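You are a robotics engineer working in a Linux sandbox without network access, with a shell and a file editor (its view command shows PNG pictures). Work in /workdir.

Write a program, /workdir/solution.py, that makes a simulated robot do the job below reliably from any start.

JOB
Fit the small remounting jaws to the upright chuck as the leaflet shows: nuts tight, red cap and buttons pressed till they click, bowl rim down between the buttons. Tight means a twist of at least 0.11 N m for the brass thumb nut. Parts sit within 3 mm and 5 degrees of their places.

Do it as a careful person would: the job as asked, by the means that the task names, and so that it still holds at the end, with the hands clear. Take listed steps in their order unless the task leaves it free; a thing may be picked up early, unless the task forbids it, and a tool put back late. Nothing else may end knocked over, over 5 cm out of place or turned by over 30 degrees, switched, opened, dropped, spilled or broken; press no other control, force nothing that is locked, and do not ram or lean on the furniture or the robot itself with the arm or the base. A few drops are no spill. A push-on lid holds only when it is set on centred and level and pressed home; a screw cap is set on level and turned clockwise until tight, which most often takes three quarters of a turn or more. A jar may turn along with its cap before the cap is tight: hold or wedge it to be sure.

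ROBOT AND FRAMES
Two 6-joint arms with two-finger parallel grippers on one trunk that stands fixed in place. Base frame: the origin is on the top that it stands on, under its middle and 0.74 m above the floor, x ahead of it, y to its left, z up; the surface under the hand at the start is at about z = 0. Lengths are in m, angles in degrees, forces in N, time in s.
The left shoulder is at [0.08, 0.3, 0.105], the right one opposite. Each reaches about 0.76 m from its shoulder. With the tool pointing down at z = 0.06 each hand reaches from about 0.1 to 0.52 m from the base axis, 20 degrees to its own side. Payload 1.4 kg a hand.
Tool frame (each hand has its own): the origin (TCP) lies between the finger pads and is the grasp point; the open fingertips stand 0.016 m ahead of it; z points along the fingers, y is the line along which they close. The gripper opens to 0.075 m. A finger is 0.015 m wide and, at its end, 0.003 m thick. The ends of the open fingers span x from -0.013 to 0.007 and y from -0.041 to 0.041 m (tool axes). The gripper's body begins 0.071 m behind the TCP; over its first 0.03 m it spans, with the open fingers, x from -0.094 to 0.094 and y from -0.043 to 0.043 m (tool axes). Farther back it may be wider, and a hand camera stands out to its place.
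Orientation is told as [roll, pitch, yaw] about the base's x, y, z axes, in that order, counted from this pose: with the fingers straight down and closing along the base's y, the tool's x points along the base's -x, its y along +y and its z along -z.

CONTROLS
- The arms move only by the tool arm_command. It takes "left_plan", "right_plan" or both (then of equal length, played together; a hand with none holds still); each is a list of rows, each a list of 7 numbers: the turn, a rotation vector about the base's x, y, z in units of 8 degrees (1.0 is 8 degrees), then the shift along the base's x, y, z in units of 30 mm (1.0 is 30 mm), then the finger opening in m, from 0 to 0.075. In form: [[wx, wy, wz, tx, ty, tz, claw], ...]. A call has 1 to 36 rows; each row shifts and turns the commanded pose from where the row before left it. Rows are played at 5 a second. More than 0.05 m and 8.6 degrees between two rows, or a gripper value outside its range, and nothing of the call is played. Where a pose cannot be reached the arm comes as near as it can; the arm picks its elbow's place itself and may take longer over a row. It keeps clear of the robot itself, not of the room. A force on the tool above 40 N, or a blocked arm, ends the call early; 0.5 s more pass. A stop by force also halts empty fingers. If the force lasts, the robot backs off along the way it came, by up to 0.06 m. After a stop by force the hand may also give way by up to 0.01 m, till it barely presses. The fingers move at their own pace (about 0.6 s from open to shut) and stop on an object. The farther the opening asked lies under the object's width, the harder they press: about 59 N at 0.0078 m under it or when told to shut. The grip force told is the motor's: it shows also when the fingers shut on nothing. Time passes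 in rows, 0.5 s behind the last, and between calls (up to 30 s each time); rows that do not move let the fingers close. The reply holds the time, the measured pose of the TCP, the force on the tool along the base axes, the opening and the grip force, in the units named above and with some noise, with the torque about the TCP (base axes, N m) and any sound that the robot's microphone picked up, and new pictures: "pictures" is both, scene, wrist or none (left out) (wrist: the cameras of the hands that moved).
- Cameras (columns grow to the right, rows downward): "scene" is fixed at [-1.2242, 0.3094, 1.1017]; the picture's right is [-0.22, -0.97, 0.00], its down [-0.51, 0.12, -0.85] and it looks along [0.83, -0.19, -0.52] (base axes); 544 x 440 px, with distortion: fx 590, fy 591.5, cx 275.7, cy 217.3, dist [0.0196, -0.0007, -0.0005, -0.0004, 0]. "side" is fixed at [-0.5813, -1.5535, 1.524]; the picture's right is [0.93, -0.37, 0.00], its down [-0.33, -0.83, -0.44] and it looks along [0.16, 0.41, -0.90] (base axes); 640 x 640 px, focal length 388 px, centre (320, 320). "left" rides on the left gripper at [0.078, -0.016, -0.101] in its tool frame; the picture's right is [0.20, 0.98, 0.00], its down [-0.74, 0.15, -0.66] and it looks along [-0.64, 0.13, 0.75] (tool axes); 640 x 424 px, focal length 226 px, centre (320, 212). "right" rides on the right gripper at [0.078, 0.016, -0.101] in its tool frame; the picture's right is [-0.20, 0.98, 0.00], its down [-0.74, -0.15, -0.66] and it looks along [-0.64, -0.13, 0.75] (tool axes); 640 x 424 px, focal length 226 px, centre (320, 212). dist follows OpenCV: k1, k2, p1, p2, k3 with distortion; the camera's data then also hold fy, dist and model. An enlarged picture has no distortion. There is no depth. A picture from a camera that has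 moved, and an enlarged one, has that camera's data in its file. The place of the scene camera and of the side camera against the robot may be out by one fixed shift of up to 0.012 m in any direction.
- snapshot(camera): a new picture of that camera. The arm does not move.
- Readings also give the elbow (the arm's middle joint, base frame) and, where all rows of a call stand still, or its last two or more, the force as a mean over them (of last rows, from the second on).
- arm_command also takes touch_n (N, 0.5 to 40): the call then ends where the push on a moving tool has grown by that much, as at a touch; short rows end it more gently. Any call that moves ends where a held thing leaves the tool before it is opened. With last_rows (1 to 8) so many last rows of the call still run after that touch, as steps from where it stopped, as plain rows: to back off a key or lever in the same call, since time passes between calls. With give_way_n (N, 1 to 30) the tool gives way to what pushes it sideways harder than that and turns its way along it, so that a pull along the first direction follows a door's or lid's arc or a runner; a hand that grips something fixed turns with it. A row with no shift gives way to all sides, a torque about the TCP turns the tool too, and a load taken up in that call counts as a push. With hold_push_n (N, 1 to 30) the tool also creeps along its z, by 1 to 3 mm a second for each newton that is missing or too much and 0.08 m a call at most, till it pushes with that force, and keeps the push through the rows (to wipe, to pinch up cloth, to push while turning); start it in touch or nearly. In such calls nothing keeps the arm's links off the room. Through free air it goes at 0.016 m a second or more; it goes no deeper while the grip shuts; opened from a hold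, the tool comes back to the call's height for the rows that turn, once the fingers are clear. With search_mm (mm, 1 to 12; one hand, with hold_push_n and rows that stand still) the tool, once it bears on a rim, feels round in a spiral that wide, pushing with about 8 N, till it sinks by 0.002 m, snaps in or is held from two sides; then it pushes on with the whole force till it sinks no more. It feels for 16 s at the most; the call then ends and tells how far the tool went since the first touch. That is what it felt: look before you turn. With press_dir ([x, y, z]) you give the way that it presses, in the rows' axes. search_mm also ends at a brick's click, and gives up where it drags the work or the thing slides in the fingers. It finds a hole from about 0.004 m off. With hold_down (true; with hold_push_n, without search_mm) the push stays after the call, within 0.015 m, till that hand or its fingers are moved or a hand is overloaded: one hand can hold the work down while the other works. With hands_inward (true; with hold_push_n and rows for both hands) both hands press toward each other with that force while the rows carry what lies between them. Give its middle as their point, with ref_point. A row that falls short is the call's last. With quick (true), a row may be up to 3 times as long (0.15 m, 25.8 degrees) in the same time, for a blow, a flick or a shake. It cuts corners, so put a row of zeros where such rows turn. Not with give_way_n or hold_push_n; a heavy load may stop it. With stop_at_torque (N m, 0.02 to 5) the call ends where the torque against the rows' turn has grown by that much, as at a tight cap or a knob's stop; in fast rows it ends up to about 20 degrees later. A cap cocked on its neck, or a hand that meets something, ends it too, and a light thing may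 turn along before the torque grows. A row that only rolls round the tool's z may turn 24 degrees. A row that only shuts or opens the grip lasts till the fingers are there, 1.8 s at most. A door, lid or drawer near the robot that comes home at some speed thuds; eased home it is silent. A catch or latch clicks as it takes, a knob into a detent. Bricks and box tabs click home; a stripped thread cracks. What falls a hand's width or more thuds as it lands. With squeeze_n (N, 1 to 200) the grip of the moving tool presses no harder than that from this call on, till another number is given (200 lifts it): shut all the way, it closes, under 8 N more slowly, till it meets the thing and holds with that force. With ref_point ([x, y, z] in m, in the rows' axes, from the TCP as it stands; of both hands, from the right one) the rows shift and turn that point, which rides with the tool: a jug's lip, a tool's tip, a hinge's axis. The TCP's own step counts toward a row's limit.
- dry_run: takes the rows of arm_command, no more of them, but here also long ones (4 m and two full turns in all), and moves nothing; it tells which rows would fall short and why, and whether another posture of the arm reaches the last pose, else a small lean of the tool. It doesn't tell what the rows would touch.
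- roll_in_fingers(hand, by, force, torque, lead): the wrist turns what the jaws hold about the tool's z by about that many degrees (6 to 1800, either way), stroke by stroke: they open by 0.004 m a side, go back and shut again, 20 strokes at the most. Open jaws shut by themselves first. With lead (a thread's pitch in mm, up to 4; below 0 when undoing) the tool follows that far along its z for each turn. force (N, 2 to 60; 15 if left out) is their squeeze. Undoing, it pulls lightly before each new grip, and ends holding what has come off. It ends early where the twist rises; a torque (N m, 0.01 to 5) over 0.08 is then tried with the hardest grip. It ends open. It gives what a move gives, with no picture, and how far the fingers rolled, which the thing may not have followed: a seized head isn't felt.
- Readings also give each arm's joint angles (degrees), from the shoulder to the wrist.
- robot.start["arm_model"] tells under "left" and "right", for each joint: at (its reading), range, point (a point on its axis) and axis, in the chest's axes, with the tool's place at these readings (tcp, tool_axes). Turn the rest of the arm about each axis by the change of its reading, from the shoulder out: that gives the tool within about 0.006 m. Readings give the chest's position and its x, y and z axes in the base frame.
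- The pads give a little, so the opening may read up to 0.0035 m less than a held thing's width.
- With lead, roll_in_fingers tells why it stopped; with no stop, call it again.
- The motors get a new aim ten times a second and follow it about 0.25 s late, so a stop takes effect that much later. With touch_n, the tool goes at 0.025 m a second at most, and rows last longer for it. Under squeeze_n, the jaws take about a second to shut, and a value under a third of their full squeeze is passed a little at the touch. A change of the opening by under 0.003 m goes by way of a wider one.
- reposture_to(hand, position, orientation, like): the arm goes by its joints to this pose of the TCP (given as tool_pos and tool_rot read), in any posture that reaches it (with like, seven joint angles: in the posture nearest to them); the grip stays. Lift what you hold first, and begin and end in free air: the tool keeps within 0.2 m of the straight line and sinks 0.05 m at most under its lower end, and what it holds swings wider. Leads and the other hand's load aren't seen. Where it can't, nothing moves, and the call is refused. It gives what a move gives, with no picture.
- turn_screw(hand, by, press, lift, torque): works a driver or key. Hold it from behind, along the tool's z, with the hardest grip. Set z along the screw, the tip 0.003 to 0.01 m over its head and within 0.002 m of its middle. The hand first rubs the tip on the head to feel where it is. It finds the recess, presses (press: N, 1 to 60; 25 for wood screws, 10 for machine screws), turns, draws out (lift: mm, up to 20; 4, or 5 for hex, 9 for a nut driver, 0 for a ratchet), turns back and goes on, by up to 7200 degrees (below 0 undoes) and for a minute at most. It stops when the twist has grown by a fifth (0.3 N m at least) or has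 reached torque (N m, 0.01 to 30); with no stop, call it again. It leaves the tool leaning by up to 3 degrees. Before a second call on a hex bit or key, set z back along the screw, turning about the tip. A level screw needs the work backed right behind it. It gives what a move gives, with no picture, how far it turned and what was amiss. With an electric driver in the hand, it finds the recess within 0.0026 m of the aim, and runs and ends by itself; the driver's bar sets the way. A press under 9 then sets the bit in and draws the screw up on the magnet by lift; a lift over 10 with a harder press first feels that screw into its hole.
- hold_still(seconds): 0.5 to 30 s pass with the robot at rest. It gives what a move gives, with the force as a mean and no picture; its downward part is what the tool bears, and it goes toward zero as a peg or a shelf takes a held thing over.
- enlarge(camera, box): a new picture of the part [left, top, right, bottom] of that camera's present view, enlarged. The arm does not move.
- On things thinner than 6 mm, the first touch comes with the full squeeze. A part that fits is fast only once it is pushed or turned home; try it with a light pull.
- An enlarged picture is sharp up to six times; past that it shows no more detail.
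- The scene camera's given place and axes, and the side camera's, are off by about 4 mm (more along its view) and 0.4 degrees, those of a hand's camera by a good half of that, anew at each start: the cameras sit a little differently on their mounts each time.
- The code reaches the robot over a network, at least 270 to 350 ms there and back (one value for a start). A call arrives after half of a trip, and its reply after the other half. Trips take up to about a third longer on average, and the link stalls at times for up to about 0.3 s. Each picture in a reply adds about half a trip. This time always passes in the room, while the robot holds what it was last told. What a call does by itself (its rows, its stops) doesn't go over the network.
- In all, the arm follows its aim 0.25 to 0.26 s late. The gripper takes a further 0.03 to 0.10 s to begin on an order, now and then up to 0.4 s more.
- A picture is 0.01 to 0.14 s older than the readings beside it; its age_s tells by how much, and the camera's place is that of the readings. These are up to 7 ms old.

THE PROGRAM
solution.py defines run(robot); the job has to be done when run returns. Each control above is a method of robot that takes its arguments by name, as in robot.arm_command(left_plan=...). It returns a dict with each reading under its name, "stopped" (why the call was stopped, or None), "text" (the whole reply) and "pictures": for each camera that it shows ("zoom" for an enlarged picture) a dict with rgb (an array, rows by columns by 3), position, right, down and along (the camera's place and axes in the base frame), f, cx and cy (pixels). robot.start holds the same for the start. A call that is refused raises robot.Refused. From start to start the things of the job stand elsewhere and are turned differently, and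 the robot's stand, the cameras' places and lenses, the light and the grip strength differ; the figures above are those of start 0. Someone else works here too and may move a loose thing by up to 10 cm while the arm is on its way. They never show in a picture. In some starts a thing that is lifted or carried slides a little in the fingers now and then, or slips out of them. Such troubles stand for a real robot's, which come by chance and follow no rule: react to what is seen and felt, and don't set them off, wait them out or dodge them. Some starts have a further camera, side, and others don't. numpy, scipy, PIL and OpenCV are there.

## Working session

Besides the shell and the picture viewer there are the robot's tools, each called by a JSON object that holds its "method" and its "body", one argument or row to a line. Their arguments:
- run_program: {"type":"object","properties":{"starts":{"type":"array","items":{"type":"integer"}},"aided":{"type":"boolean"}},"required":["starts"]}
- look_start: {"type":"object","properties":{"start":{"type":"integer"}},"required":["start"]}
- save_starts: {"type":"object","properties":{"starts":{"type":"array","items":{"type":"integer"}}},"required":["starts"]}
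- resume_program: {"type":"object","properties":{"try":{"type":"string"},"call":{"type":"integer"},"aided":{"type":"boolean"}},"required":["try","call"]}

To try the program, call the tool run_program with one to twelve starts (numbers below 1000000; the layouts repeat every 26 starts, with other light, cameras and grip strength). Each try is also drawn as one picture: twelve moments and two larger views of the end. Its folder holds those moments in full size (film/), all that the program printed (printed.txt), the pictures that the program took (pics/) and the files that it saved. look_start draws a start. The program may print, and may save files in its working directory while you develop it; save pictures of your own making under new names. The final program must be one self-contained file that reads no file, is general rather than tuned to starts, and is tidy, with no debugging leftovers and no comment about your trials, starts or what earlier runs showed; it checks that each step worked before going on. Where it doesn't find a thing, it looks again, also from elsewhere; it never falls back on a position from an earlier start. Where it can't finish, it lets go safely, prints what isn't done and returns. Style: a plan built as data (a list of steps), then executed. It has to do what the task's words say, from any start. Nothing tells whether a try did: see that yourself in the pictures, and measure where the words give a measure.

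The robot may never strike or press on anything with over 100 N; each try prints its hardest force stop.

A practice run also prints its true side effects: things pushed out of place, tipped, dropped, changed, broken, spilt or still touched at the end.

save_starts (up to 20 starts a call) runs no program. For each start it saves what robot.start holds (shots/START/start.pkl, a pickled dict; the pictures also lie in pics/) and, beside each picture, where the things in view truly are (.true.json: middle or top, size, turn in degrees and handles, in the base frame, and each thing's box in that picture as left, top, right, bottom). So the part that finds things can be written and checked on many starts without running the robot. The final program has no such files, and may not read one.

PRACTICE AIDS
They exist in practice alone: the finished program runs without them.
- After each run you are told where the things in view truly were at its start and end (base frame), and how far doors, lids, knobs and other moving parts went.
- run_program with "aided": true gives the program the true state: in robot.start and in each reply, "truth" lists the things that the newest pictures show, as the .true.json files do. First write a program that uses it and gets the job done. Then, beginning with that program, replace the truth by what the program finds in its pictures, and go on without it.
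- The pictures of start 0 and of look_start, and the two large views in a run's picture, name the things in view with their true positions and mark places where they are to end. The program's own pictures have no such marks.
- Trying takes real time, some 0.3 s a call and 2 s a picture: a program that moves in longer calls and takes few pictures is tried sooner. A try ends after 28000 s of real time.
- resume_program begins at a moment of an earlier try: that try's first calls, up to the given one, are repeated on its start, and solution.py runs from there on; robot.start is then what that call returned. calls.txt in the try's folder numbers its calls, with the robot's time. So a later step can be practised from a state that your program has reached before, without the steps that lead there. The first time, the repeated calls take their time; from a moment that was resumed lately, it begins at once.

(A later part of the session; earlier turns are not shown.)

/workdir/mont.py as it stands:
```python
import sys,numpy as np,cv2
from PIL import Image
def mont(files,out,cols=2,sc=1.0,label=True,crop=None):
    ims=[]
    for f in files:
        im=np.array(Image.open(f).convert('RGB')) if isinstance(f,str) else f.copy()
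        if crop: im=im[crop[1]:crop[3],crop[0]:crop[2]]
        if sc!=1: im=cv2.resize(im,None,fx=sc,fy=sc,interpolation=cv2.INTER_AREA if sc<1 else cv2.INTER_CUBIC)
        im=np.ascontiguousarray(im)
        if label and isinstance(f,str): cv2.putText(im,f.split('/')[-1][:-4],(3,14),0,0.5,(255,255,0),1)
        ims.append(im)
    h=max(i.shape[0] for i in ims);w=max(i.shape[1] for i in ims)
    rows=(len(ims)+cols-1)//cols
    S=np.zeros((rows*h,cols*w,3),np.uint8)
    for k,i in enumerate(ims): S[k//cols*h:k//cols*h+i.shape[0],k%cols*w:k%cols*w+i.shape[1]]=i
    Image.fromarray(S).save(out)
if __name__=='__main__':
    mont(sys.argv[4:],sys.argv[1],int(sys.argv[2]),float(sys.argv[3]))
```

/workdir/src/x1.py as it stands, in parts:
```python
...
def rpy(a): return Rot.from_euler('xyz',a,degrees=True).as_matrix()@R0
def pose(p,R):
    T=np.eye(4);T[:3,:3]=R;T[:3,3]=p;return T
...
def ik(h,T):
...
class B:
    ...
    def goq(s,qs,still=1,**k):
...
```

{"method": "run_program", "body": {
  "starts": [3,8]
}}

```text
start 3: the program ran to its end; ended at 85 s after 49 calls; force stops 0; side effects: none; picture: runs/006_start3/film.png
truly, at the start (base frame, m): small plywood quarter middle [0.213, -0.364, 0.006], turned 2.0 degrees; small plywood quarter middle [0.17, -0.036, 0.006], turned 151.0 degrees; small plywood quarter middle [0.394, -0.261, 0.006], turned -69.0 degrees; small plywood quarter middle [0.439, 0.074, 0.006], turned -90.0 degrees; rough ash bowl middle [0.551, 0.264, 0.032], turned -109.0 degrees; red dust cap middle [0.317, 0.084, 0.023], turned -81.0 degrees; brass thumb nut middle [0.233, 0.244, 0.025], turned -127.0 degrees; black jaw button middle [0.291, 0.25, 0.021], turned -81.0 degrees; black jaw button middle [0.333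, 0.256, 0.021], turned -81.0 degrees; brass thumb nut middle [0.256, 0.202, 0.025], turned -81.0 degrees; black jaw button middle [0.298, 0.208, 0.021], turned -81.0 degrees; black jaw button middle [0.339, 0.215, 0.021], turned -81.0 degrees; brass thumb nut middle [0.262, 0.161, 0.025], turned -81.0 degrees; black jaw button middle [0.304, 0.167, 0.021], turned -81.0 degrees; black jaw button middle [0.345, 0.173, 0.021], turned -81.0 degrees; brass thumb nut middle [0.269, 0.119, 0.025], turned -81.0 degrees
truly, at the end (base frame, m): small plywood quarter middle [0.213, -0.364, 0.006], turned 2.0 degrees; small plywood quarter middle [0.17, -0.036, 0.006], turned 151.0 degrees; small plywood quarter middle [0.394, -0.261, 0.006], turned -69.0 degrees; small plywood quarter middle [0.439, 0.074, 0.006], turned -90.0 degrees; rough ash bowl middle [0.551, 0.264, 0.032], turned -109.0 degrees; red dust cap middle [0.317, 0.084, 0.023], turned -81.0 degrees; brass thumb nut middle [0.233, 0.244, 0.025], turned -127.0 degrees; black jaw button middle [0.291, 0.25, 0.021], turned -81.0 degrees; black jaw button middle [0.333, 0.256, 0.021], turned -81.0 degrees; brass thumb nut middle [0.256, 0.202, 0.025], turned -81.0 degrees; black jaw button middle [0.298, 0.208, 0.021], turned -81.0 degrees; black jaw button middle [0.339, 0.215, 0.021], turned -81.0 degrees; brass thumb nut middle [0.262, 0.161, 0.025], turned -81.0 degrees; black jaw button middle [0.304, 0.167, 0.021], turned -81.0 degrees; black jaw button middle [0.345, 0.173, 0.021], turned -81.0 degrees; brass thumb nut middle [0.269, 0.119, 0.025], turned -81.0 degrees
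[-0.01  0.04  0.03  0.02 -0.01  0.01]
[-0.07  0.01 -0.01 -0.    0.01 -0.03]
every row is in reach
t: 2.7
left_tool_pos: [0.3346, 0.2488, 0.1392]
left_tool_rot: [-0.7, -0.5, -0.3]
left_force: [1.0, 0.3, 0.9]
left_moment: [-0.01, -0.02, -0.03]
left_opening: 0.075
left_finger_force: 0.0
left_joint angles: [8.9, 10.6, 0.0, 89.6, 79.1, 89.4, 8.6]
left_elbow: [0.1288, 0.2903, 0.3675]
right_tool_pos: [0.3292, -0.2504, 0.1391]
right_tool_rot: [0.4, 0.9, 0.2]
right_force: [2.1, 0.4, 2.9]
right_moment: [0.0, 0.03, 0.03]
right_opening: 0.075
right_finger_force: 0.0
right_joint angles: [8.8, 10.6, 0.0, 89.9, 80.3, 89.5, 8.6]
right_elbow: [0.1281, -0.2906, 0.3637]
chest position: [-0.0001, -0.0001, 0.1051]
chest axes: [[1.0, 0.0, 0.0], [0.0, 1.0, 0.0], [0.0, 0.0, 1.0]]
head pan, tilt: [-6.6, 56.9]

start 8: the program ran to its end; ended at 85 s after 49 calls; force stops 0; side effects: none; picture: runs/006_start8/film.png
truly, at the start (base frame, m): small plywood quarter middle [0.2, -0.43, 0.006], turned -21.0 degrees; small plywood quarter middle [0.209, -0.108, 0.006], turned 6.0 degrees; small plywood quarter middle [0.389, -0.408, 0.006], turned -79.0 degrees; small plywood quarter middle [0.194, 0.017, 0.006], turned 14.0 degrees; rough ash bowl middle [0.539, 0.247, 0.032], turned -84.0 degrees; brass thumb nut middle [0.319, 0.195, 0.025], turned -90.0 degrees; black jaw button middle [0.361, 0.195, 0.021], turned -90.0 degrees; black jaw button middle [0.403, 0.194, 0.021], turned -90.0 degrees; black jaw button middle [0.36, 0.153, 0.021], turned -90.0 degrees; black jaw button middle [0.402, 0.152, 0.021], turned -90.0 degrees; black jaw button middle [0.36, 0.111, 0.021], turned -90.0 degrees; black jaw button middle [0.402, 0.11, 0.021], turned -90.0 degrees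; black jaw button middle [0.36, 0.069, 0.021], turned -90.0 degrees; black jaw button middle [0.402, 0.068, 0.021], turned -90.0 degrees; button board middle [0.36, 0.111, 0.009], turned -90.0 degrees; leaflet middle [0.646, -0.123, 0.133], turned -89.0 degrees
truly, at the end (base frame, m): small plywood quarter middle [0.2, -0.43, 0.006], turned -21.0 degrees; small plywood quarter middle [0.209, -0.108, 0.006], turned 6.0 degrees; small plywood quarter middle [0.389, -0.408, 0.006], turned -79.0 degrees; small plywood quarter middle [0.194, 0.017, 0.006], turned 14.0 degrees; rough ash bowl middle [0.539, 0.247, 0.032], turned -84.0 degrees; red dust cap middle [0.36, 0.027, 0.023], turned -90.0 degrees; brass thumb nut middle [0.319, 0.195, 0.025], turned -90.0 degrees; black jaw button middle [0.361, 0.195, 0.021], turned -90.0 degrees; black jaw button middle [0.403, 0.194, 0.021], turned -90.0 degrees; black jaw button middle [0.36, 0.153, 0.021], turned -90.0 degrees; black jaw button middle [0.402, 0.152, 0.021], turned -90.0 degrees; black jaw button middle [0.36, 0.111, 0.021], turned -90.0 degrees; black jaw button middle [0.402, 0.11, 0.021], turned -90.0 degrees; black jaw button middle [0.36, 0.069, 0.021], turned -90.0 degrees; black jaw button middle [0.402, 0.068, 0.021], turned -90.0 degrees; button board middle [0.36, 0.111, 0.009], turned -90.0 degrees
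[-0.04  0.08 -0.19  0.1  -0.01  0.04]
[ 0.05 -0.03 -0.04 -0.04  0.01 -0.05]
every row is in reach
t: 2.8
left_tool_pos: [0.3346, 0.2495, 0.1389]
left_tool_rot: [-0.6, -0.2, -0.3]
left_force: [1.5, -0.7, 0.7]
left_moment: [-0.02, -0.01, -0.02]
left_opening: 0.0749
left_finger_force: 0.1
left_joint angles: [8.8, 10.8, 0.0, 89.5, 79.4, 89.4, 8.5]
left_elbow: [0.129, 0.2877, 0.3638]
right_tool_pos: [0.3305, -0.2498, 0.14]
right_tool_rot: [0.5, 0.5, 0.4]
right_force: [2.3, 0.3, 0.5]
right_moment: [0.03, 0.05, 0.04]
right_opening: 0.075
right_finger_force: 0.1
right_joint angles: [8.9, 10.5, 0.0, 89.7, 80.1, 89.4, 8.5]
right_elbow: [0.1276, -0.2873, 0.365]
chest position: [-0.0, -0.0001, 0.1051]
chest axes: [[1.0, 0.0, 0.0], [0.0, 1.0, 0.0], [0.0, 0.0, 1.0]]
```

```bash
cd /workdir; d=$(ls -d runs/*|tail -1); head -30 $d/printed.txt | cut -c1-200; python3 - <<'E'
import pickle,glob,numpy as np
np.set_printoptions(precision=2,suppress=True,linewidth=200,sign=' ',floatmode='fixed')
ds=sorted(glob.glob('runs/*'))[-2:]
Ds=[pickle.load(open(d+'/log.pkl','rb')) for d in ds]
for a,b in zip(*Ds):
    print('%5s %5.2f'%(a[0],a[1]['left'][0][0]),*[x[1][h][1]-x[1][h][0] for x,h in((a,'left'),(a,'right'),(b,'right'))])
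E
```

```text
[-0.04  0.08 -0.19  0.1  -0.01  0.04]
[ 0.05 -0.03 -0.04 -0.04  0.01 -0.05]
every row is in reach
t: 2.8
left_tool_pos: [0.3346, 0.2495, 0.1389]
left_tool_rot: [-0.6, -0.2, -0.3]
left_force: [1.5, -0.7, 0.7]
left_moment: [-0.02, -0.01, -0.02]
left_opening: 0.0749
left_finger_force: 0.1
left_joint angles: [8.8, 10.8, 0.0, 89.5, 79.4, 89.4, 8.5]
left_elbow: [0.129, 0.2877, 0.3638]
right_tool_pos: [0.3305, -0.2498, 0.14]
right_tool_rot: [0.5, 0.5, 0.4]
right_force: [2.3, 0.3, 0.5]
right_moment: [0.03, 0.05, 0.04]
right_opening: 0.075
right_finger_force: 0.1
right_joint angles: [8.9, 10.5, 0.0, 89.7, 80.1, 89.4, 8.5]
right_elbow: [0.1276, -0.2873, 0.365]
chest position: [-0.0, -0.0001, 0.1051]
chest axes: [[1.0, 0.0, 0.0], [0.0, 1.0, 0.0], [0.0, 0.0, 1.0]]
    0  0.00 [ 0.20  0.50 -0.49 -0.61 -0.62 -0.50] [-0.30  0.57 -0.31  0.57  0.53  0.50] [-0.22  0.52 -0.52  0.43  0.57  0.62]
  tri -2.00 [ 0.23  0.50 -0.26  0.36  0.47  0.27] [ 0.22  0.81 -0.54  0.99  0.44  0.58] [ 0.22  0.77 -0.32  0.43  0.37  0.38]
  tri -1.60 [-0.11  0.17  0.09  0.04  0.15 -0.08] [ 0.06  0.50 -0.10  0.46  0.14  0.14] [ 0.01  0.50  0.05  0.11  0.10  0.09]
  tri -1.20 [-0.25 -0.22  0.48 -0.34 -0.14 -0.35] [-0.26  0.12  0.29  0.11 -0.04 -0.14] [-0.17  0.08  0.39 -0.10 -0.38 -0.23]
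  tri -0.80 [-0.20 -0.45  0.64 -0.48 -0.46 -0.29] [-0.33 -0.30  0.68 -0.19 -0.33 -0.37] [-0.16 -0.30  0.51 -0.51 -0.41 -0.34]
  tri -0.40 [-0.22 -0.52  0.52 -0.54 -0.48 -0.48] [-0.23 -0.40  0.44 -0.40 -0.44 -0.47] [-0.33 -0.34  0.48 -0.51 -0.44 -0.37]
  tri -0.00 [-0.21 -0.30  0.31 -0.47 -0.33 -0.29] [-0.25 -0.36  0.33 -0.58 -0.61 -0.35] [-0.27 -0.47  0.63 -0.71 -0.39 -0.33]
  tri  0.40 [-0.08 -0.37  0.48 -0.63 -0.48 -0.42] [-0.41 -0.44  0.50 -0.68 -0.33 -0.29] [-0.27 -0.69  0.89 -0.90 -0.45 -0.33]
  tri  0.80 [-0.24 -0.73  0.80 -0.80 -0.31 -0.36] [-0.29 -0.34  0.44 -0.55 -0.44 -0.41] [-0.09 -0.38  0.29 -0.44 -0.56 -0.61]
  tri  1.20 [-0.28 -0.53  0.58 -0.41 -0.43 -0.42] [-0.26 -0.66  0.78 -0.92 -0.53 -0.34] [-0.17 -0.76  0.82 -0.83 -0.63 -0.43]
  tri  1.60 [-0.25 -0.69  0.81 -0.68 -0.37 -0.25] [-0.47 -0.53  0.75 -0.79 -0.35 -0.33] [-0.20 -0.58  0.74 -0.71 -0.45 -0.40]
  tri  2.00 [-0.11 -0.48  0.65 -0.66 -0.45 -0.39] [-0.52 -0.61  0.59 -0.96 -0.56 -0.28] [-0.17 -0.62  0.55 -0.51 -0.50 -0.43]
  tri  1.70 [ 0.02 -0.20  0.43 -0.41 -0.15 -0.12] [-0.26 -0.24  0.20 -0.52 -0.34  0.06] [ 0.05 -0.34  0.25 -0.29 -0.22 -0.15]
  tri  1.40 [ 0.14  0.06  0.22 -0.06  0.13  0.16] [-0.08  0.01 -0.10 -0.27 -0.06  0.28] [ 0.12  0.02 -0.12  0.02  0.09  0.08]
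  tri  1.10 [ 0.36  0.37 -0.14  0.14  0.26  0.14] [ 0.11  0.30 -0.15  0.02 -0.02  0.39] [ 0.41  0.31 -0.44  0.26  0.18  0.29]
  tri  0.80 [ 0.30  0.71 -0.54  0.50  0.56  0.50] [ 0.01  0.49 -0.05  0.11  0.39  0.59] [ 0.31  0.51 -0.34  0.38  0.40  0.39]
  tri  0.50 [ 0.41  0.77 -0.55  0.46  0.41  0.49] [ 0.23  0.68 -0.06  0.38  0.32  0.58] [ 0.41  0.75 -0.35  0.50  0.30  0.49]
  tri  0.20 [ 0.38  0.66 -0.17  0.34  0.44  0.32] [ 0.07  0.47 -0.01  0.34  0.55  0.53] [ 0.25  0.75 -0.39  0.58  0.27  0.35]
  tri -0.10 [ 0.23  0.90 -0.38  0.50  0.76  0.37] [ 0.24  0.55 -0.01  0.35  0.22  0.37] [ 0.31  0.77 -0.39  0.49  0.32  0.49]
  tri -0.40 [ 0.34  1.02 -0.43  0.64  0.57  0.36] [ 0.15  0.87 -0.29  0.71  0.54  0.75] [ 0.13  0.74 -0.44  0.63  0.28  0.37]
  tri -0.70 [ 0.36  0.74 -0.39  0.42  0.49  0.44] [ 0.22  0.93 -0.33  0.66  0.39  0.38] [ 0.22  0.84 -0.44  0.56  0.34  0.48]
  tri -1.00 [ 0.39  0.67 -0.15  0.29  0.42  0.31] [ 0.09  0.72 -0.32  0.63  0.19  0.51] [ 0.27  0.61 -0.29  0.59  0.38  0.73]
plain -0.00 [ 0.30 -0.78 -0.18 -0.67  0.57  0.40] [-0.06  0.58  0.45  0.75  0.30 -0.44] [ 0.27  0.56  0.37  0.59  0.05 -0.57]
 dith -0.00 [ 0.08  0.10  0.02  0.00  0.08 -0.08] [-0.01  0.35  0.20 -0.13 -0.13 -0.09] [ 0.03  0.41 -0.10  0.10 -0.04 -0.03]
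plain -0.00 [ 0.56 -0.59  0.61 -0.44  0.57  0.04] [-0.24  0.28  0.11 -0.93  0.22  0.04] [-0.26  0.13 -0.03 -0.67  0.42  0.46]
 dith -0.00 [-0.06  0.25  0.15 -0.19  0.07 -0.04] [-0.03  0.14  0.41 -0.15  0.06  0.13] [ 0.06  0.16  0.14 -0.09 -0.07 -0.06]
plain -0.00 [ 0.06  0.19 -0.19  0.84  0.17  0.24] [ 0.35  0.08 -0.50  0.20  0.07 -0.25] [ 0.16 -0.02 -0.05  0.18 -0.08 -0.46]
 dith -0.00 [ 0.01  0.22 -0.03  0.10 -0.05 -0.11] [ 0.01  0.26  0.12  0.01  0.06  0.09] [-0.03  0.15 -0.03  0.08  0.03 -0.07]
plain -0.00 [ 0.16  0.66  1.00 -0.26 -0.11 -0.36] [ 0.15  0.03 -0.04  0.17 -0.38  0.15] [ 0.14 -0.07 -0.12  0.63 -0.23  0.16]
 dith -0.00 [-0.07  0.10  0.28 -0.06  0.05  0.17] [ 0.01  0.27 -0.02  0.06 -0.05  0.09] [ 0.05  0.03  0.14 -0.06 -0.08 -0.05]
plain -0.00 [-0.47  0.66  1.10 -0.56  0.62 -0.33] [-0.30 -0.86  0.05  0.67 -0.33 -0.40] [-0.17 -0.66 -0.05  0.36 -0.36 -0.43]
 dith -0.00 [-0.01 -0.08  0.23 -0.02  0.18  0.01] [ 0.14 -0.08  0.27  0.04 -0.17 -0.04] [ 0.16  0.09 -0.06  0.11 -0.18 -0.26]
plain -0.00 [-0.08 -0.80 -0.18 -0.09 -0.33  0.08] [-0.39  0.50 -0.02 -0.92  0.24  0.39] [-0.10  1.00 -0.17 -0.62  0.03  0.30]
 dith -0.00 [-0.08  0.27  0.01 -0.08 -0.03  0.08] [ 0.10  0.12 -0.01  0.12 -0.17 -0.10] [ 0.04  0.16  0.16 -0.01 -0.05 -0.14]
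plain -0.00 [-0.14  0.80 -0.01 -0.16  0.20  0.54] [ 0.50  0.05  0.94  0.14 -0.13  0.21] [ 0.35  0.08  0.83 -0.10  0.02  0.35]
 dith -0.00 [-0.04  0.26 -0.02  0.08  0.05 -0.06] [ 0.11  0.18 -0.00  0.13 -0.05 -0.11] [ 0.09  0.25 -0.21  0.07 -0.08  0.01]
plain -0.00 [-0.05  1.02  0.43  0.57 -0.63  0.04] [ 0.40  0.97 -0.29  0.45  0.58  0.40] [ 0.27  0.97 -0.46  0.36  0.34  0.23]
 dith -0.00 [ 0.03  0.28 -0.09  0.01 -0.03 -0.03] [ 0.19 -0.13  0.21 -0.26 -0.13 -0.19] [ 0.09 -0.09  0.18  0.12 -0.07 -0.19]
still -0.00 [ 0.03  0.30 -0.14  0.04 -0.03 -0.03] [ 0.19 -0.08  0.22 -0.22 -0.11 -0.19] [ 0.11 -0.13  0.19  0.05 -0.08 -0.21]
```

```bash
cd /workdir
cat src/x1.py > solution.py; cat >> solution.py <<'E'
def run(robot):
    b=B(robot);D=[robot.start]
    for p,yaw in [((.30,-.30,.17),0),((.22,-.24,.17),-80),((.24,-.25,.17),100),((.31,-.14,.165),35)]:
        qs={h:ik(h,pose(np.array(p)*[1,s,1],rpy([0,0,yaw*s]))) for h,s in(('left',-1),('right',1))}
        D.append(b.goq(qs,still=1,pictures='wrist'))
    pickle.dump(D,open('log.pkl','wb'))
E
python3 - <<'E'
exec(open('src/x1.py').read())
for p,yaw in [((.30,-.30,.17),0),((.22,-.24,.17),-80),((.24,-.25,.17),100),((.31,-.14,.165),35)]:
    print(np.degrees(ik('right',pose(p,rpy([0,0,yaw])))))
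E
```

```text
[ 0.    3.31  0.93 -4.24 -0.    0.  ]
[  5.68 -21.47  21.56  -0.09  -0.   -85.68]
[ 28.44 -15.61  17.69  -2.09  -0.    71.56]
[ 32.93  16.02 -12.9   -3.12  -0.     2.07]
```

{"method": "run_program", "body": {
  "starts": [2,11,16,23,14,9]
}}

```text
start 2: the program ran to its end; ended at 11 s after 4 calls; force stops 0; side effects: none; picture: runs/007_start2/film.png
truly, at the start (base frame, m): small plywood quarter middle [0.206, -0.359, 0.006], turned -135.0 degrees; small plywood quarter middle [0.36, -0.408, 0.006], turned -87.0 degrees; small plywood quarter middle [0.451, -0.36, 0.006], turned -90.0 degrees; small plywood quarter middle [0.432, -0.072, 0.006], turned -78.0 degrees; rough ash bowl middle [0.469, 0.211, 0.032], turned -54.0 degrees; leaflet middle [0.597, -0.13, 0.133], turned -89.0 degrees; button board middle [0.231, 0.051, 0.009], turned -67.0 degrees; padauk wedge middle [0.313, -0.615, 0.012], turned -90.0 degrees; maple wedge middle [0.243, -0.615, 0.012], turned -90.0 degrees; walnut floor disc middle [0.453, -0.65, 0.012], turned -90.0 degrees; maple wedge middle [0.313, -0.7, 0.012], turned -90.0 degrees; walnut wedge middle [0.243, -0.7, 0.012], turned -90.0 degrees
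truly, at the end (base frame, m): small plywood quarter middle [0.206, -0.359, 0.006], turned -135.0 degrees; small plywood quarter middle [0.36, -0.408, 0.006], turned -87.0 degrees; small plywood quarter middle [0.451, -0.36, 0.006], turned -90.0 degrees; small plywood quarter middle [0.432, -0.072, 0.006], turned -78.0 degrees; rough ash bowl middle [0.469, 0.211, 0.032], turned -54.0 degrees; red dust cap middle [0.264, -0.027, 0.023], turned -67.0 degrees; black jaw button middle [0.199, 0.128, 0.021], turned -67.0 degrees; black jaw button middle [0.238, 0.144, 0.021], turned -67.0 degrees; black jaw button middle [0.254, 0.106, 0.021], turned -67.0 degrees; black jaw button middle [0.27, 0.067, 0.021], turned -67.0 degrees; black jaw button middle [0.286, 0.028, 0.021], turned -67.0 degrees; button board middle [0.231, 0.051, 0.009], turned -67.0 degrees; leaflet middle [0.597, -0.13, 0.133], turned -89.0 degrees
!! left hand out of reach, approached as far as the arm can: row 7 (row 7: joint 4 at its end (1 is at the shoulder); short by 0.009 m and 8.0 degrees)
!! right hand out of reach, approached as far as the arm can: row 7 (row 7: joint 4 at its end (1 is at the shoulder); short by 0.005 m and 4.0 degrees)
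!! left hand out of reach, approached as far as the arm can: row 11 (row 11: joint 4 at its end (1 is at the shoulder); short by 0.003 m and 5.0 degrees)

start 11: the program ran to its end; ended at 11 s after 4 calls; force stops 0; side effects: none; picture: runs/007_start11/film.png
truly, at the start (base frame, m): small plywood quarter middle [0.252, -0.19, 0.006], turned -68.0 degrees; small plywood quarter middle [0.386, -0.306, 0.006], turned -122.0 degrees; small plywood quarter middle [0.501, -0.26, 0.006], turned -90.0 degrees; small plywood quarter middle [0.173, 0.066, 0.006], turned -36.0 degrees; rough ash bowl middle [0.586, 0.323, 0.032], turned -96.0 degrees; red dust cap middle [0.36, 0.094, 0.023], turned -94.0 degrees; brass thumb nut middle [0.33, 0.265, 0.025], turned -94.0 degrees; black jaw button middle [0.372, 0.262, 0.021], turned -94.0 degrees; black jaw button middle [0.414, 0.259, 0.021], turned -94.0 degrees; brass thumb nut middle [0.327, 0.223, 0.025], turned -94.0 degrees; black jaw button middle [0.369, 0.22, 0.021], turned -94.0 degrees; black jaw button middle [0.411, 0.217, 0.021], turned -94.0 degrees; black jaw button middle [0.366, 0.178, 0.021], turned -94.0 degrees; black jaw button middle [0.408, 0.175, 0.021], turned -94.0 degrees; black jaw button middle [0.363, 0.136, 0.021], turned -94.0 degrees; black jaw button middle [0.405, 0.133, 0.021], turned -94.0 degrees
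truly, at the end (base frame, m): small plywood quarter middle [0.252, -0.19, 0.006], turned -68.0 degrees; small plywood quarter middle [0.386, -0.306, 0.006], turned -122.0 degrees; small plywood quarter middle [0.501, -0.26, 0.006], turned -90.0 degrees; small plywood quarter middle [0.173, 0.066, 0.006], turned -36.0 degrees; rough ash bowl middle [0.586, 0.323, 0.032], turned -96.0 degrees; red dust cap middle [0.36, 0.094, 0.023], turned -94.0 degrees; brass thumb nut middle [0.33, 0.265, 0.025], turned -94.0 degrees; black jaw button middle [0.372, 0.262, 0.021], turned -94.0 degrees; black jaw button middle [0.414, 0.259, 0.021], turned -94.0 degrees; brass thumb nut middle [0.327, 0.223, 0.025], turned -94.0 degrees; black jaw button middle [0.369, 0.22, 0.021], turned -94.0 degrees; black jaw button middle [0.411, 0.217, 0.021], turned -94.0 degrees; brass thumb nut middle [0.324, 0.181, 0.025], turned -94.0 degrees; black jaw button middle [0.366, 0.178, 0.021], turned -94.0 degrees; black jaw button middle [0.408, 0.175, 0.021], turned -94.0 degrees; brass thumb nut middle [0.321, 0.139, 0.025], turned -94.0 degrees
!! left hand out of reach, approached as far as the arm can: row 7 (row 7: joint 4 at its end (1 is at the shoulder); short by 0.01 m and 8.0 degrees)
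!! right hand out of reach, approached as far as the arm can: row 7 (row 7: joint 4 at its end (1 is at the shoulder); short by 0.005 m and 4.0 degrees)
!! right hand out of reach, approached as far as the arm can: row 11 (row 11: joint 4 at its end (1 is at the shoulder); short by 0.004 m and 8.0 degrees)

start 16: the program ran to its end; ended at 12 s after 4 calls; force stops 0; side effects: none; picture: runs/007_start16/film.png
truly, at the start (base frame, m): small plywood quarter middle [0.126, -0.01, 0.006], turned -118.0 degrees; small plywood quarter middle [0.482, 0.15, 0.006], turned -94.0 degrees; small plywood quarter middle [0.217, 0.269, 0.006], turned 176.0 degrees; small plywood quarter middle [0.47, 0.417, 0.006], turned -82.0 degrees; rough ash bowl middle [0.574, 0.625, 0.032], turned -101.0 degrees; red dust cap middle [0.343, 0.422, 0.023], turned -56.0 degrees; brass thumb nut middle [0.204, 0.553, 0.025], turned 145.0 degrees; black jaw button middle [0.248, 0.562, 0.021], turned -56.0 degrees; black jaw button middle [0.283, 0.585, 0.021], turned -56.0 degrees; brass thumb nut middle [0.237, 0.503, 0.025], turned -56.0 degrees; black jaw button middle [0.272, 0.527, 0.021], turned -56.0 degrees; brass thumb nut middle [0.261, 0.468, 0.025], turned -56.0 degrees; black jaw button middle [0.296, 0.492, 0.021], turned -56.0 degrees; brass thumb nut middle [0.284, 0.434, 0.025], turned -56.0 degrees; black jaw button middle [0.319, 0.457, 0.021], turned -56.0 degrees; maple wedge middle [0.363, -0.3, 0.012], turned -90.0 degrees
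truly, at the end (base frame, m): small plywood quarter middle [0.126, -0.01, 0.006], turned -118.0 degrees; small plywood quarter middle [0.482, 0.15, 0.006], turned -94.0 degrees; small plywood quarter middle [0.217, 0.269, 0.006], turned 176.0 degrees; small plywood quarter middle [0.47, 0.417, 0.006], turned -82.0 degrees; rough ash bowl middle [0.574, 0.625, 0.032], turned -101.0 degrees; red dust cap middle [0.343, 0.422, 0.023], turned -56.0 degrees; black jaw button middle [0.354, 0.481, 0.021], turned -56.0 degrees; maple wedge middle [0.293, -0.215, 0.012], turned -90.0 degrees; padauk wedge middle [0.363, -0.215, 0.012], turned -90.0 degrees; walnut wedge middle [0.293, -0.3, 0.012], turned -90.0 degrees; maple wedge middle [0.363, -0.3, 0.012], turned -90.0 degrees; walnut floor disc middle [0.503, -0.25, 0.012], turned -90.0 degrees; leaflet middle [0.641, 0.189, 0.133], turned -88.0 degrees; button board middle [0.296, 0.492, 0.009], turned -56.0 degrees
!! left hand out of reach, approached as far as the arm can: row 7 (row 7: joint 4 at its end (1 is at the shoulder); short by 0.005 m and 4.0 degrees)
!! right hand out of reach, approached as far as the arm can: row 7 (row 7: joint 4 at its end (1 is at the shoulder); short by 0.005 m and 4.0 degrees)
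!! left hand out of reach, approached as far as the arm can: row 9 (row 9: joint 4 at its end (1 is at the shoulder); short by 0.004 m and 8.0 degrees)

start 23: the program ran to its end; ended at 8 s after 4 calls; force stops 0; side effects: none; picture: runs/007_start23/film.png
truly, at the start (base frame, m): small plywood quarter middle [0.183, -0.215, 0.006], turned -128.0 degrees; small plywood quarter middle [0.391, -0.198, 0.006], turned -74.0 degrees; small plywood quarter middle [0.147, -0.007, 0.006], turned 132.0 degrees; small plywood quarter middle [0.479, 0.174, 0.006], turned -95.0 degrees; rough ash bowl middle [0.523, 0.446, 0.032], turned -98.0 degrees; red dust cap middle [0.275, 0.201, 0.023], turned -99.0 degrees; black jaw button middle [0.302, 0.367, 0.021], turned -99.0 degrees; black jaw button middle [0.344, 0.36, 0.021], turned -99.0 degrees; black jaw button middle [0.295, 0.326, 0.021], turned -99.0 degrees; black jaw button middle [0.337, 0.319, 0.021], turned -99.0 degrees; black jaw button middle [0.33, 0.277, 0.021], turned -99.0 degrees; black jaw button middle [0.323, 0.236, 0.021], turned -99.0 degrees; button board middle [0.289, 0.284, 0.009], turned -99.0 degrees; padauk wedge middle [0.363, -0.415, 0.012], turned -90.0 degrees; maple wedge middle [0.293, -0.415, 0.012], turned -90.0 degrees; walnut floor disc middle [0.503, -0.45, 0.012], turned -90.0 degrees
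truly, at the end (base frame, m): small plywood quarter middle [0.183, -0.215, 0.006], turned -128.0 degrees; small plywood quarter middle [0.391, -0.198, 0.006], turned -74.0 degrees; small plywood quarter middle [0.147, -0.007, 0.006], turned 132.0 degrees; small plywood quarter middle [0.479, 0.174, 0.006], turned -95.0 degrees; rough ash bowl middle [0.523, 0.446, 0.032], turned -98.0 degrees; red dust cap middle [0.275, 0.201, 0.023], turned -99.0 degrees; brass thumb nut middle [0.261, 0.374, 0.025], turned -99.0 degrees; black jaw button middle [0.302, 0.367, 0.021], turned -99.0 degrees; black jaw button middle [0.344, 0.36, 0.021], turned -99.0 degrees; brass thumb nut middle [0.254, 0.332, 0.025], turned -99.0 degrees; black jaw button middle [0.295, 0.326, 0.021], turned -99.0 degrees; black jaw button middle [0.337, 0.319, 0.021], turned -99.0 degrees; brass thumb nut middle [0.247, 0.291, 0.025], turned -99.0 degrees; black jaw button middle [0.289, 0.284, 0.021], turned -99.0 degrees; black jaw button middle [0.33, 0.277, 0.021], turned -99.0 degrees; brass thumb nut middle [0.24, 0.25, 0.025], turned -99.0 degrees
!! right hand out of reach, approached as far as the arm can: row 7 (row 7: joint 4 at its end (1 is at the shoulder); short by 0.006 m and 4.0 degrees)
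!! left hand out of reach, approached as far as the arm can: row 1 (row 1: joint 4 at its end (1 is at the shoulder); short by 0.005 m and 5.0 degrees)
!! left hand out of reach, approached as far as the arm can: row 2 (row 2: joint 4 at its end (1 is at the shoulder); short by 0.015 m and 8.0 degrees)

start 14: the program ran to its end; ended at 8 s after 4 calls; force stops 0; side effects: none; picture: runs/007_start14/film.png
truly, at the start (base frame, m): small plywood quarter middle [0.144, -0.162, 0.006], turned 169.0 degrees; small plywood quarter middle [0.397, -0.254, 0.006], turned 155.0 degrees; small plywood quarter middle [0.452, -0.063, 0.006], turned 109.0 degrees; small plywood quarter middle [0.459, 0.142, 0.006], turned -60.0 degrees; rough ash bowl middle [0.449, 0.335, 0.032], turned -107.0 degrees; red dust cap middle [0.178, -0.007, 0.023], turned -123.0 degrees; padauk wedge middle [0.363, -0.515, 0.012], turned -90.0 degrees; maple wedge middle [0.293, -0.515, 0.012], turned -90.0 degrees; walnut floor disc middle [0.503, -0.55, 0.012], turned -90.0 degrees; button board middle [0.224, 0.063, 0.009], turned -123.0 degrees; maple wedge middle [0.363, -0.6, 0.012], turned -90.0 degrees; walnut wedge middle [0.293, -0.6, 0.012], turned -90.0 degrees; leaflet middle [0.65, -0.043, 0.133], turned -89.0 degrees
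truly, at the end (base frame, m): small plywood quarter middle [0.144, -0.162, 0.006], turned 169.0 degrees; small plywood quarter middle [0.397, -0.254, 0.006], turned 155.0 degrees; small plywood quarter middle [0.452, -0.063, 0.006], turned 109.0 degrees; small plywood quarter middle [0.459, 0.142, 0.006], turned -60.0 degrees; rough ash bowl middle [0.449, 0.335, 0.032], turned -107.0 degrees; red dust cap middle [0.178, -0.007, 0.023], turned -123.0 degrees; brass thumb nut middle [0.234, 0.157, 0.025], turned -123.0 degrees; black jaw button middle [0.269, 0.134, 0.021], turned -123.0 degrees; black jaw button middle [0.305, 0.111, 0.021], turned -123.0 degrees; brass thumb nut middle [0.211, 0.121, 0.025], turned -123.0 degrees; black jaw button middle [0.246, 0.099, 0.021], turned -123.0 degrees; black jaw button middle [0.282, 0.076, 0.021], turned -123.0 degrees; black jaw button middle [0.259, 0.04, 0.021], turned -123.0 degrees; button board middle [0.224, 0.063, 0.009], turned -123.0 degrees; maple wedge middle [0.293, -0.515, 0.012], turned -90.0 degrees; padauk wedge middle [0.363, -0.515, 0.012], turned -90.0 degrees
!! right hand out of reach, approached as far as the arm can: row 6 (row 6: joint 4 at its end (1 is at the shoulder); short by 0.005 m and 4.0 degrees)
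!! left hand out of reach, approached as far as the arm can: row 5 (row 5: joint 4 at its end (1 is at the shoulder); short by 0.005 m and 8.0 degrees)
!! right hand out of reach, approached as far as the arm can: row 2 (row 2: joint 4 at its end (1 is at the shoulder); short by 0.015 m and 8.0 degrees)

start 9: the program ran to its end; ended at 8 s after 4 calls; force stops 0; side effects: none; picture: runs/007_start9/film.png
truly, at the start (base frame, m): small plywood quarter middle [0.204, -0.068, 0.006], turned -34.0 degrees; small plywood quarter middle [0.298, -0.353, 0.006], turned -98.0 degrees; small plywood quarter middle [0.423, -0.357, 0.006], turned -121.0 degrees; small plywood quarter middle [0.199, 0.099, 0.006], turned 100.0 degrees; rough ash bowl middle [0.587, 0.172, 0.032], turned -105.0 degrees; red dust cap middle [0.369, -0.003, 0.023], turned -91.0 degrees; brass thumb nut middle [0.329, 0.165, 0.025], turned -91.0 degrees; black jaw button middle [0.371, 0.165, 0.021], turned -91.0 degrees; black jaw button middle [0.413, 0.164, 0.021], turned -91.0 degrees; brass thumb nut middle [0.329, 0.123, 0.025], turned -91.0 degrees; black jaw button middle [0.371, 0.123, 0.021], turned -91.0 degrees; black jaw button middle [0.413, 0.122, 0.021], turned -91.0 degrees; brass thumb nut middle [0.328, 0.081, 0.025], turned -91.0 degrees; black jaw button middle [0.37, 0.081, 0.021], turned -91.0 degrees; black jaw button middle [0.412, 0.08, 0.021], turned -91.0 degrees; brass thumb nut middle [0.328, 0.039, 0.025], turned -91.0 degrees
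truly, at the end (base frame, m): small plywood quarter middle [0.204, -0.068, 0.006], turned -34.0 degrees; small plywood quarter middle [0.298, -0.353, 0.006], turned -98.0 degrees; small plywood quarter middle [0.423, -0.357, 0.006], turned -121.0 degrees; small plywood quarter middle [0.199, 0.099, 0.006], turned 100.0 degrees; rough ash bowl middle [0.587, 0.172, 0.032], turned -105.0 degrees; red dust cap middle [0.369, -0.003, 0.023], turned -91.0 degrees; brass thumb nut middle [0.329, 0.165, 0.025], turned -91.0 degrees; black jaw button middle [0.371, 0.165, 0.021], turned -91.0 degrees; black jaw button middle [0.413, 0.164, 0.021], turned -91.0 degrees; brass thumb nut middle [0.329, 0.123, 0.025], turned -91.0 degrees; black jaw button middle [0.371, 0.123, 0.021], turned -91.0 degrees; black jaw button middle [0.413, 0.122, 0.021], turned -91.0 degrees; brass thumb nut middle [0.328, 0.081, 0.025], turned -91.0 degrees; black jaw button middle [0.37, 0.081, 0.021], turned -91.0 degrees; black jaw button middle [0.412, 0.08, 0.021], turned -91.0 degrees; brass thumb nut middle [0.328, 0.039, 0.025], turned -91.0 degrees
!! right hand out of reach, approached as far as the arm can: row 7 (row 7: joint 4 at its end (1 is at the shoulder); short by 0.009 m and 8.0 degrees)
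!! left hand out of reach, approached as far as the arm can: row 1 (row 1: joint 4 at its end (1 is at the shoulder); short by 0.004 m and 3.0 degrees)
!! right hand out of reach, approached as far as the arm can: row 1 (row 1: joint 4 at its end (1 is at the shoulder); short by 0.009 m and 5.0 degrees)
```

```bash
cd /workdir
python3 - <<'E'
from dev import *
from mont import mont
ims=[]
for s in (11,16,14):
    D=pickle.load(open(f'runs/007_start{s}/log.pkl','rb'))
    for h in('right','left'):
        for r in D[1:]: ims.append(r['pictures'][h]['rgb'][:300])
mont(ims,'v/a.png',4,.75)
E
```

```text
(no output)
```

View /workdir/v/a.png

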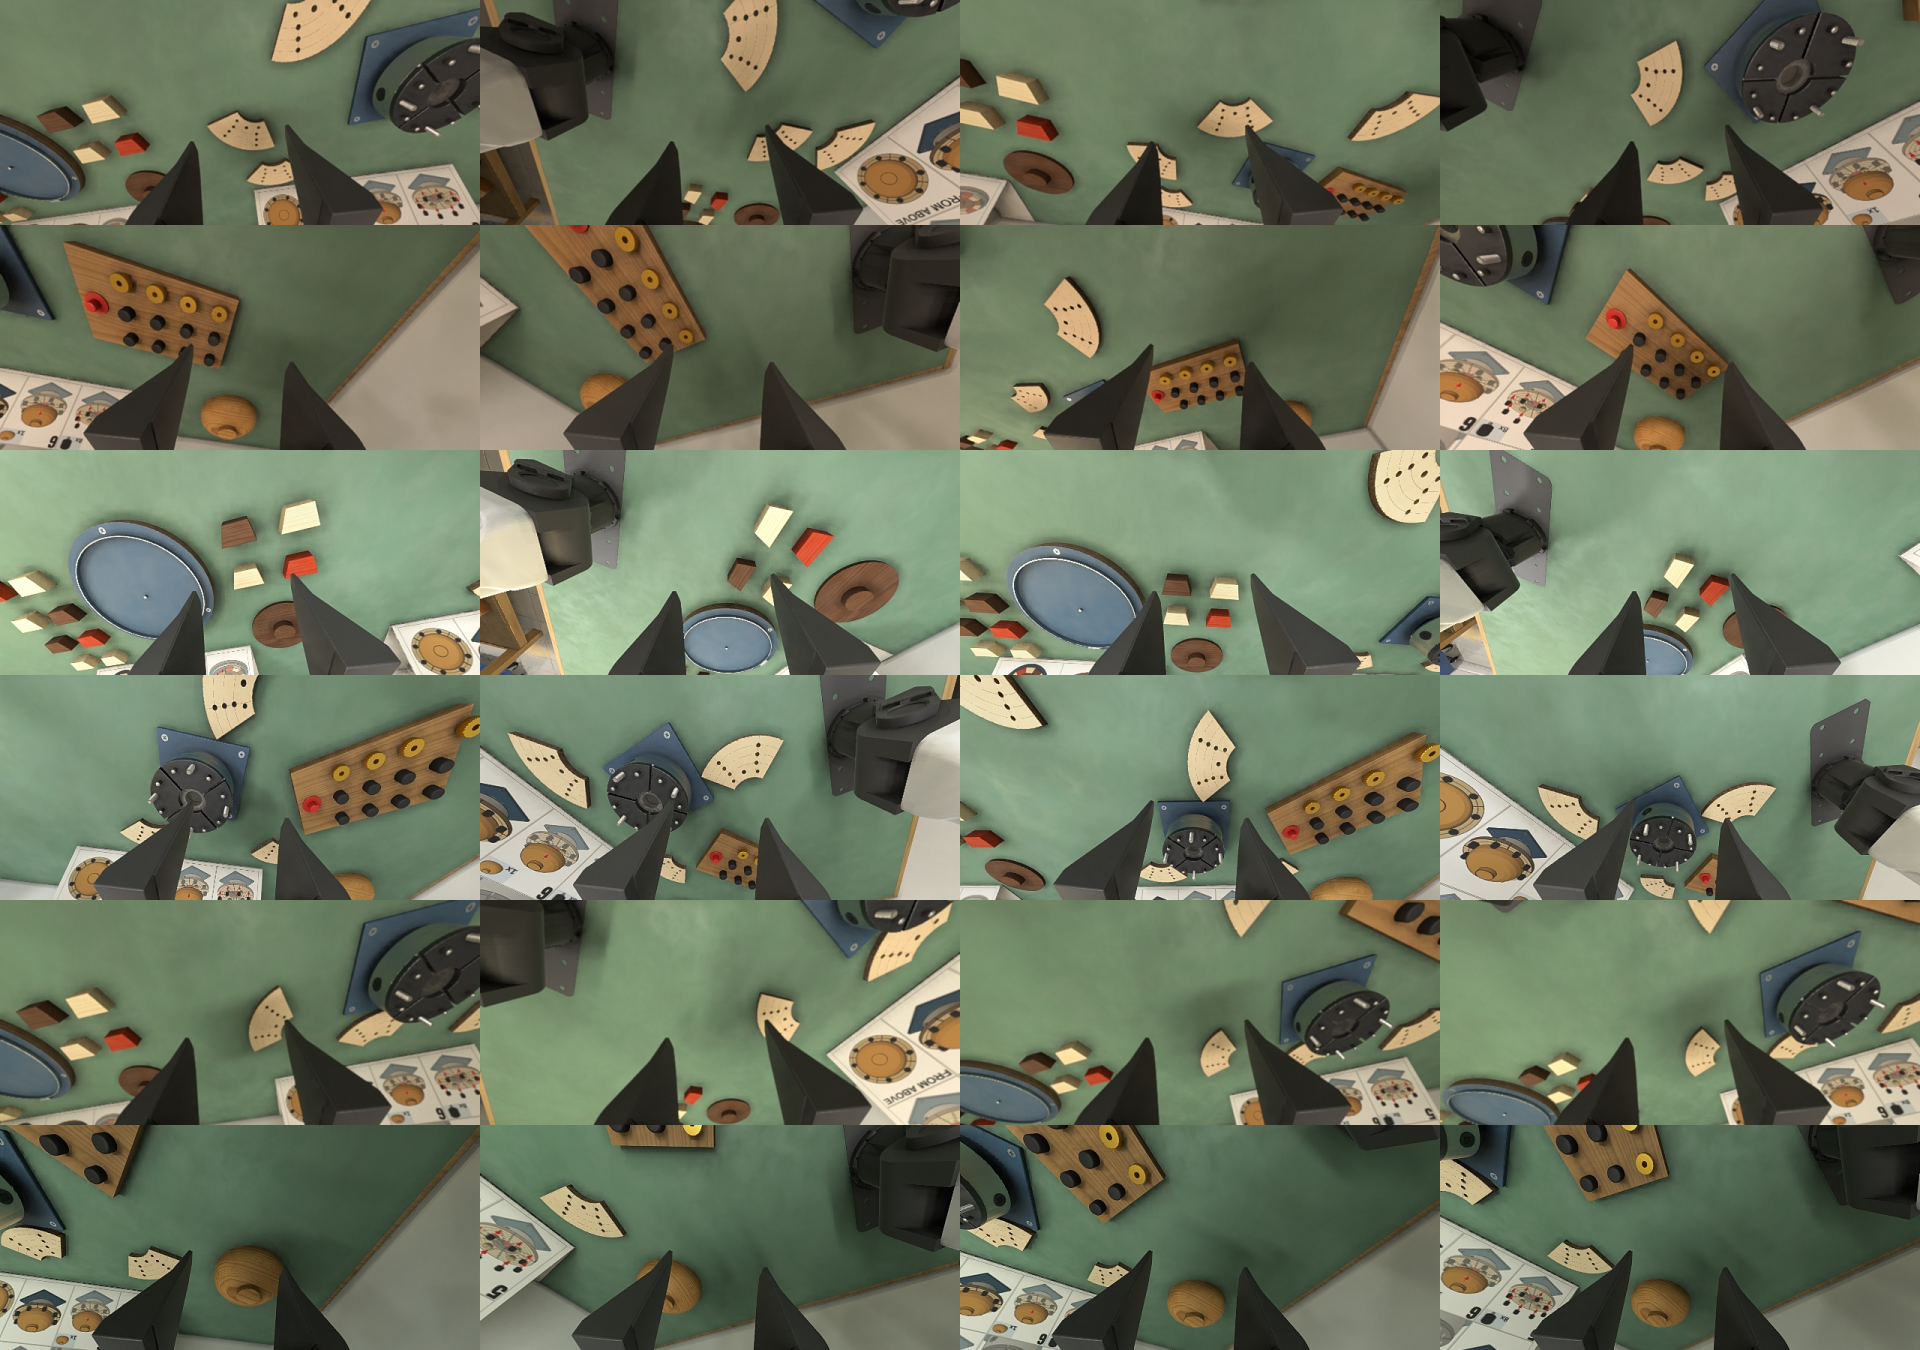

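```bash
cd /workdir; cat >> src/x1.py <<'E'
def zoom(b,h,P,half,cam=None):
    cam=cam or h
    c=b.pic[cam]; d=np.array(P)-c['position']; z=d@c['along'];H_,W_=c['rgb'].shape[:2]
    u=c['cx']+c['f']*(d@c['right'])/z; v=c['cy']+c['f']*(d@c['down'])/z
    hx=half;hy=half*H_/W_
    u=min(max(u,hx),W_-hx);v=min(max(v,hy),H_-hy)
    return b.r.enlarge(camera=cam,box=[int(u-hx),int(v-hy),int(u+hx),int(v+hy)])['pictures']['zoom']
E
cat src/x1.py > solution.py; cat >> solution.py <<'E'
def run(robot):
    b=B(robot);D=[];b.pic=dict(robot.start['pictures'])
    def go(h,p,a,tag,Z=(),pic='wrist'):
        r=b.goq({h:ik(h,pose(p,rpy(a)))},still=2,pictures=pic);b.pic.update(r['pictures'])
        D.append((tag,h,r,[zoom(b,h,*z) for z in Z]))
    for h,s in(('right',-1),('left',1)):
        p=[.25,.38*s,.10] if s>0 else [.22,-.2,.08]
        for g in(.075,.04,.02,.0):
            b.g[h]=g;go(h,p,[0,0,-50*s],'fing')
            D[-1][3].append(robot.enlarge(camera=h,box=[213,140,427,282])['pictures']['zoom'])
        b.g[h]=.075
    for yaw,p in((0,[.31,.17,.10]),(-60,[.3,.17,.08]),(-120,[.28,.16,.08]),(50,[.31,.2,.08])):
        go('left',p,[0,0,yaw],'board',[([.3,.18,.03],130),([.317,.084,.03],60),([.262,.161,.03],55)])
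    go('left',[.25,.17,.06],[0,-25,-20],'board',[([.28,.16,.03],60),([.317,.084,.03],60)])
    for a,p in(([0,-15,0],[.5,.27,.12]),([0,-25,0],[.56,.27,.12]),([0,-10,60],[.45,.25,.12])):
        go('left',p,a,'bowl',[([.551,.264,.03],110)])
    go('left',[.3,.3,.13],[0,0,0],'park')
    for yaw in(0,90,135):
        go('right',[.27,-.12,.14],[0,0,yaw],'grip',[([.27,-.12,.2],70,'scene'),([.27,-.12,.2],45,'side')],pic='both')
    pickle.dump(D,open('log.pkl','wb'))
E
python3 - <<'E'
exec(open('src/x1.py').read())
for a,p in(([0,-15,0],[.5,.27,.12]),([0,-25,0],[.56,.27,.12]),([0,-10,60],[.45,.25,.12]),([0,-25,-20],[.25,.17,.06]),([0,0,-120],[.28,.16,.08])):
    print(np.degrees(ik('left',pose(p,rpy(a)))))
E
```

```text
[ -3.91  35.38 -31.5  -18.85   1.01   3.77]
[ -3.66  40.77 -38.78 -26.94   1.54   3.31]
[ -5.39  27.7  -19.97 -11.94   9.08  65.06]
[-36.53 -21.24  47.41 -50.25   6.91  15.06]
[-41.97  -0.26  25.15 -24.89  -0.   -78.03]
```

{"method": "run_program", "body": {
  "starts": [3]
}}

```text
start 3: the program ran to its end; ended at 73 s after 51 calls; force stops 0; side effects: none; picture: runs/008_start3/film.png
truly, at the start (base frame, m): small plywood quarter middle [0.213, -0.364, 0.006], turned 2.0 degrees; small plywood quarter middle [0.17, -0.036, 0.006], turned 151.0 degrees; small plywood quarter middle [0.394, -0.261, 0.006], turned -69.0 degrees; small plywood quarter middle [0.439, 0.074, 0.006], turned -90.0 degrees; rough ash bowl middle [0.551, 0.264, 0.032], turned -109.0 degrees; red dust cap middle [0.317, 0.084, 0.023], turned -81.0 degrees; brass thumb nut middle [0.233, 0.244, 0.025], turned -127.0 degrees; black jaw button middle [0.291, 0.25, 0.021], turned -81.0 degrees; black jaw button middle [0.333, 0.256, 0.021], turned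 -81.0 degrees; brass thumb nut middle [0.256, 0.202, 0.025], turned -81.0 degrees; black jaw button middle [0.298, 0.208, 0.021], turned -81.0 degrees; black jaw button middle [0.339, 0.215, 0.021], turned -81.0 degrees; brass thumb nut middle [0.262, 0.161, 0.025], turned -81.0 degrees; black jaw button middle [0.304, 0.167, 0.021], turned -81.0 degrees; black jaw button middle [0.345, 0.173, 0.021], turned -81.0 degrees; brass thumb nut middle [0.269, 0.119, 0.025], turned -81.0 degrees
truly, at the end (base frame, m): small plywood quarter middle [0.213, -0.364, 0.006], turned 2.0 degrees; small plywood quarter middle [0.17, -0.036, 0.006], turned 151.0 degrees; small plywood quarter middle [0.394, -0.261, 0.006], turned -69.0 degrees; small plywood quarter middle [0.439, 0.074, 0.006], turned -90.0 degrees; rough ash bowl middle [0.551, 0.264, 0.032], turned -109.0 degrees; red dust cap middle [0.317, 0.084, 0.023], turned -81.0 degrees; brass thumb nut middle [0.233, 0.244, 0.025], turned -127.0 degrees; black jaw button middle [0.291, 0.25, 0.021], turned -81.0 degrees; black jaw button middle [0.333, 0.256, 0.021], turned -81.0 degrees; brass thumb nut middle [0.256, 0.202, 0.025], turned -81.0 degrees; black jaw button middle [0.298, 0.208, 0.021], turned -81.0 degrees; black jaw button middle [0.339, 0.215, 0.021], turned -81.0 degrees; brass thumb nut middle [0.262, 0.161, 0.025], turned -81.0 degrees; black jaw button middle [0.304, 0.167, 0.021], turned -81.0 degrees; black jaw button middle [0.345, 0.173, 0.021], turned -81.0 degrees; brass thumb nut middle [0.269, 0.119, 0.025], turned -81.0 degrees
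```

```bash
cd /workdir; python3 - <<'E'
from dev import *
from mont import mont
D=pickle.load(open(sorted(glob.glob('runs/*'))[-1]+'/log.pkl','rb'))
ims=[z['rgb'] for d in D if d[0]=='fing' for z in d[3]][:4]+[z['rgb'][:440] for d in D if d[0]=='grip' for z in d[3]]
mont(ims,'v/a.png',4,.75)
B=[d for d in D if d[0]=='board'];W=[d for d in D if d[0]=='bowl']
mont([B[0][3][0]['rgb'],B[1][3][1]['rgb'],B[1][3][2]['rgb'],B[4][3][0]['rgb'],B[4][3][1]['rgb']]+[d[3][0]['rgb'] for d in W],'v/b.png',4,.75)
E
```

```text
(no output)
```

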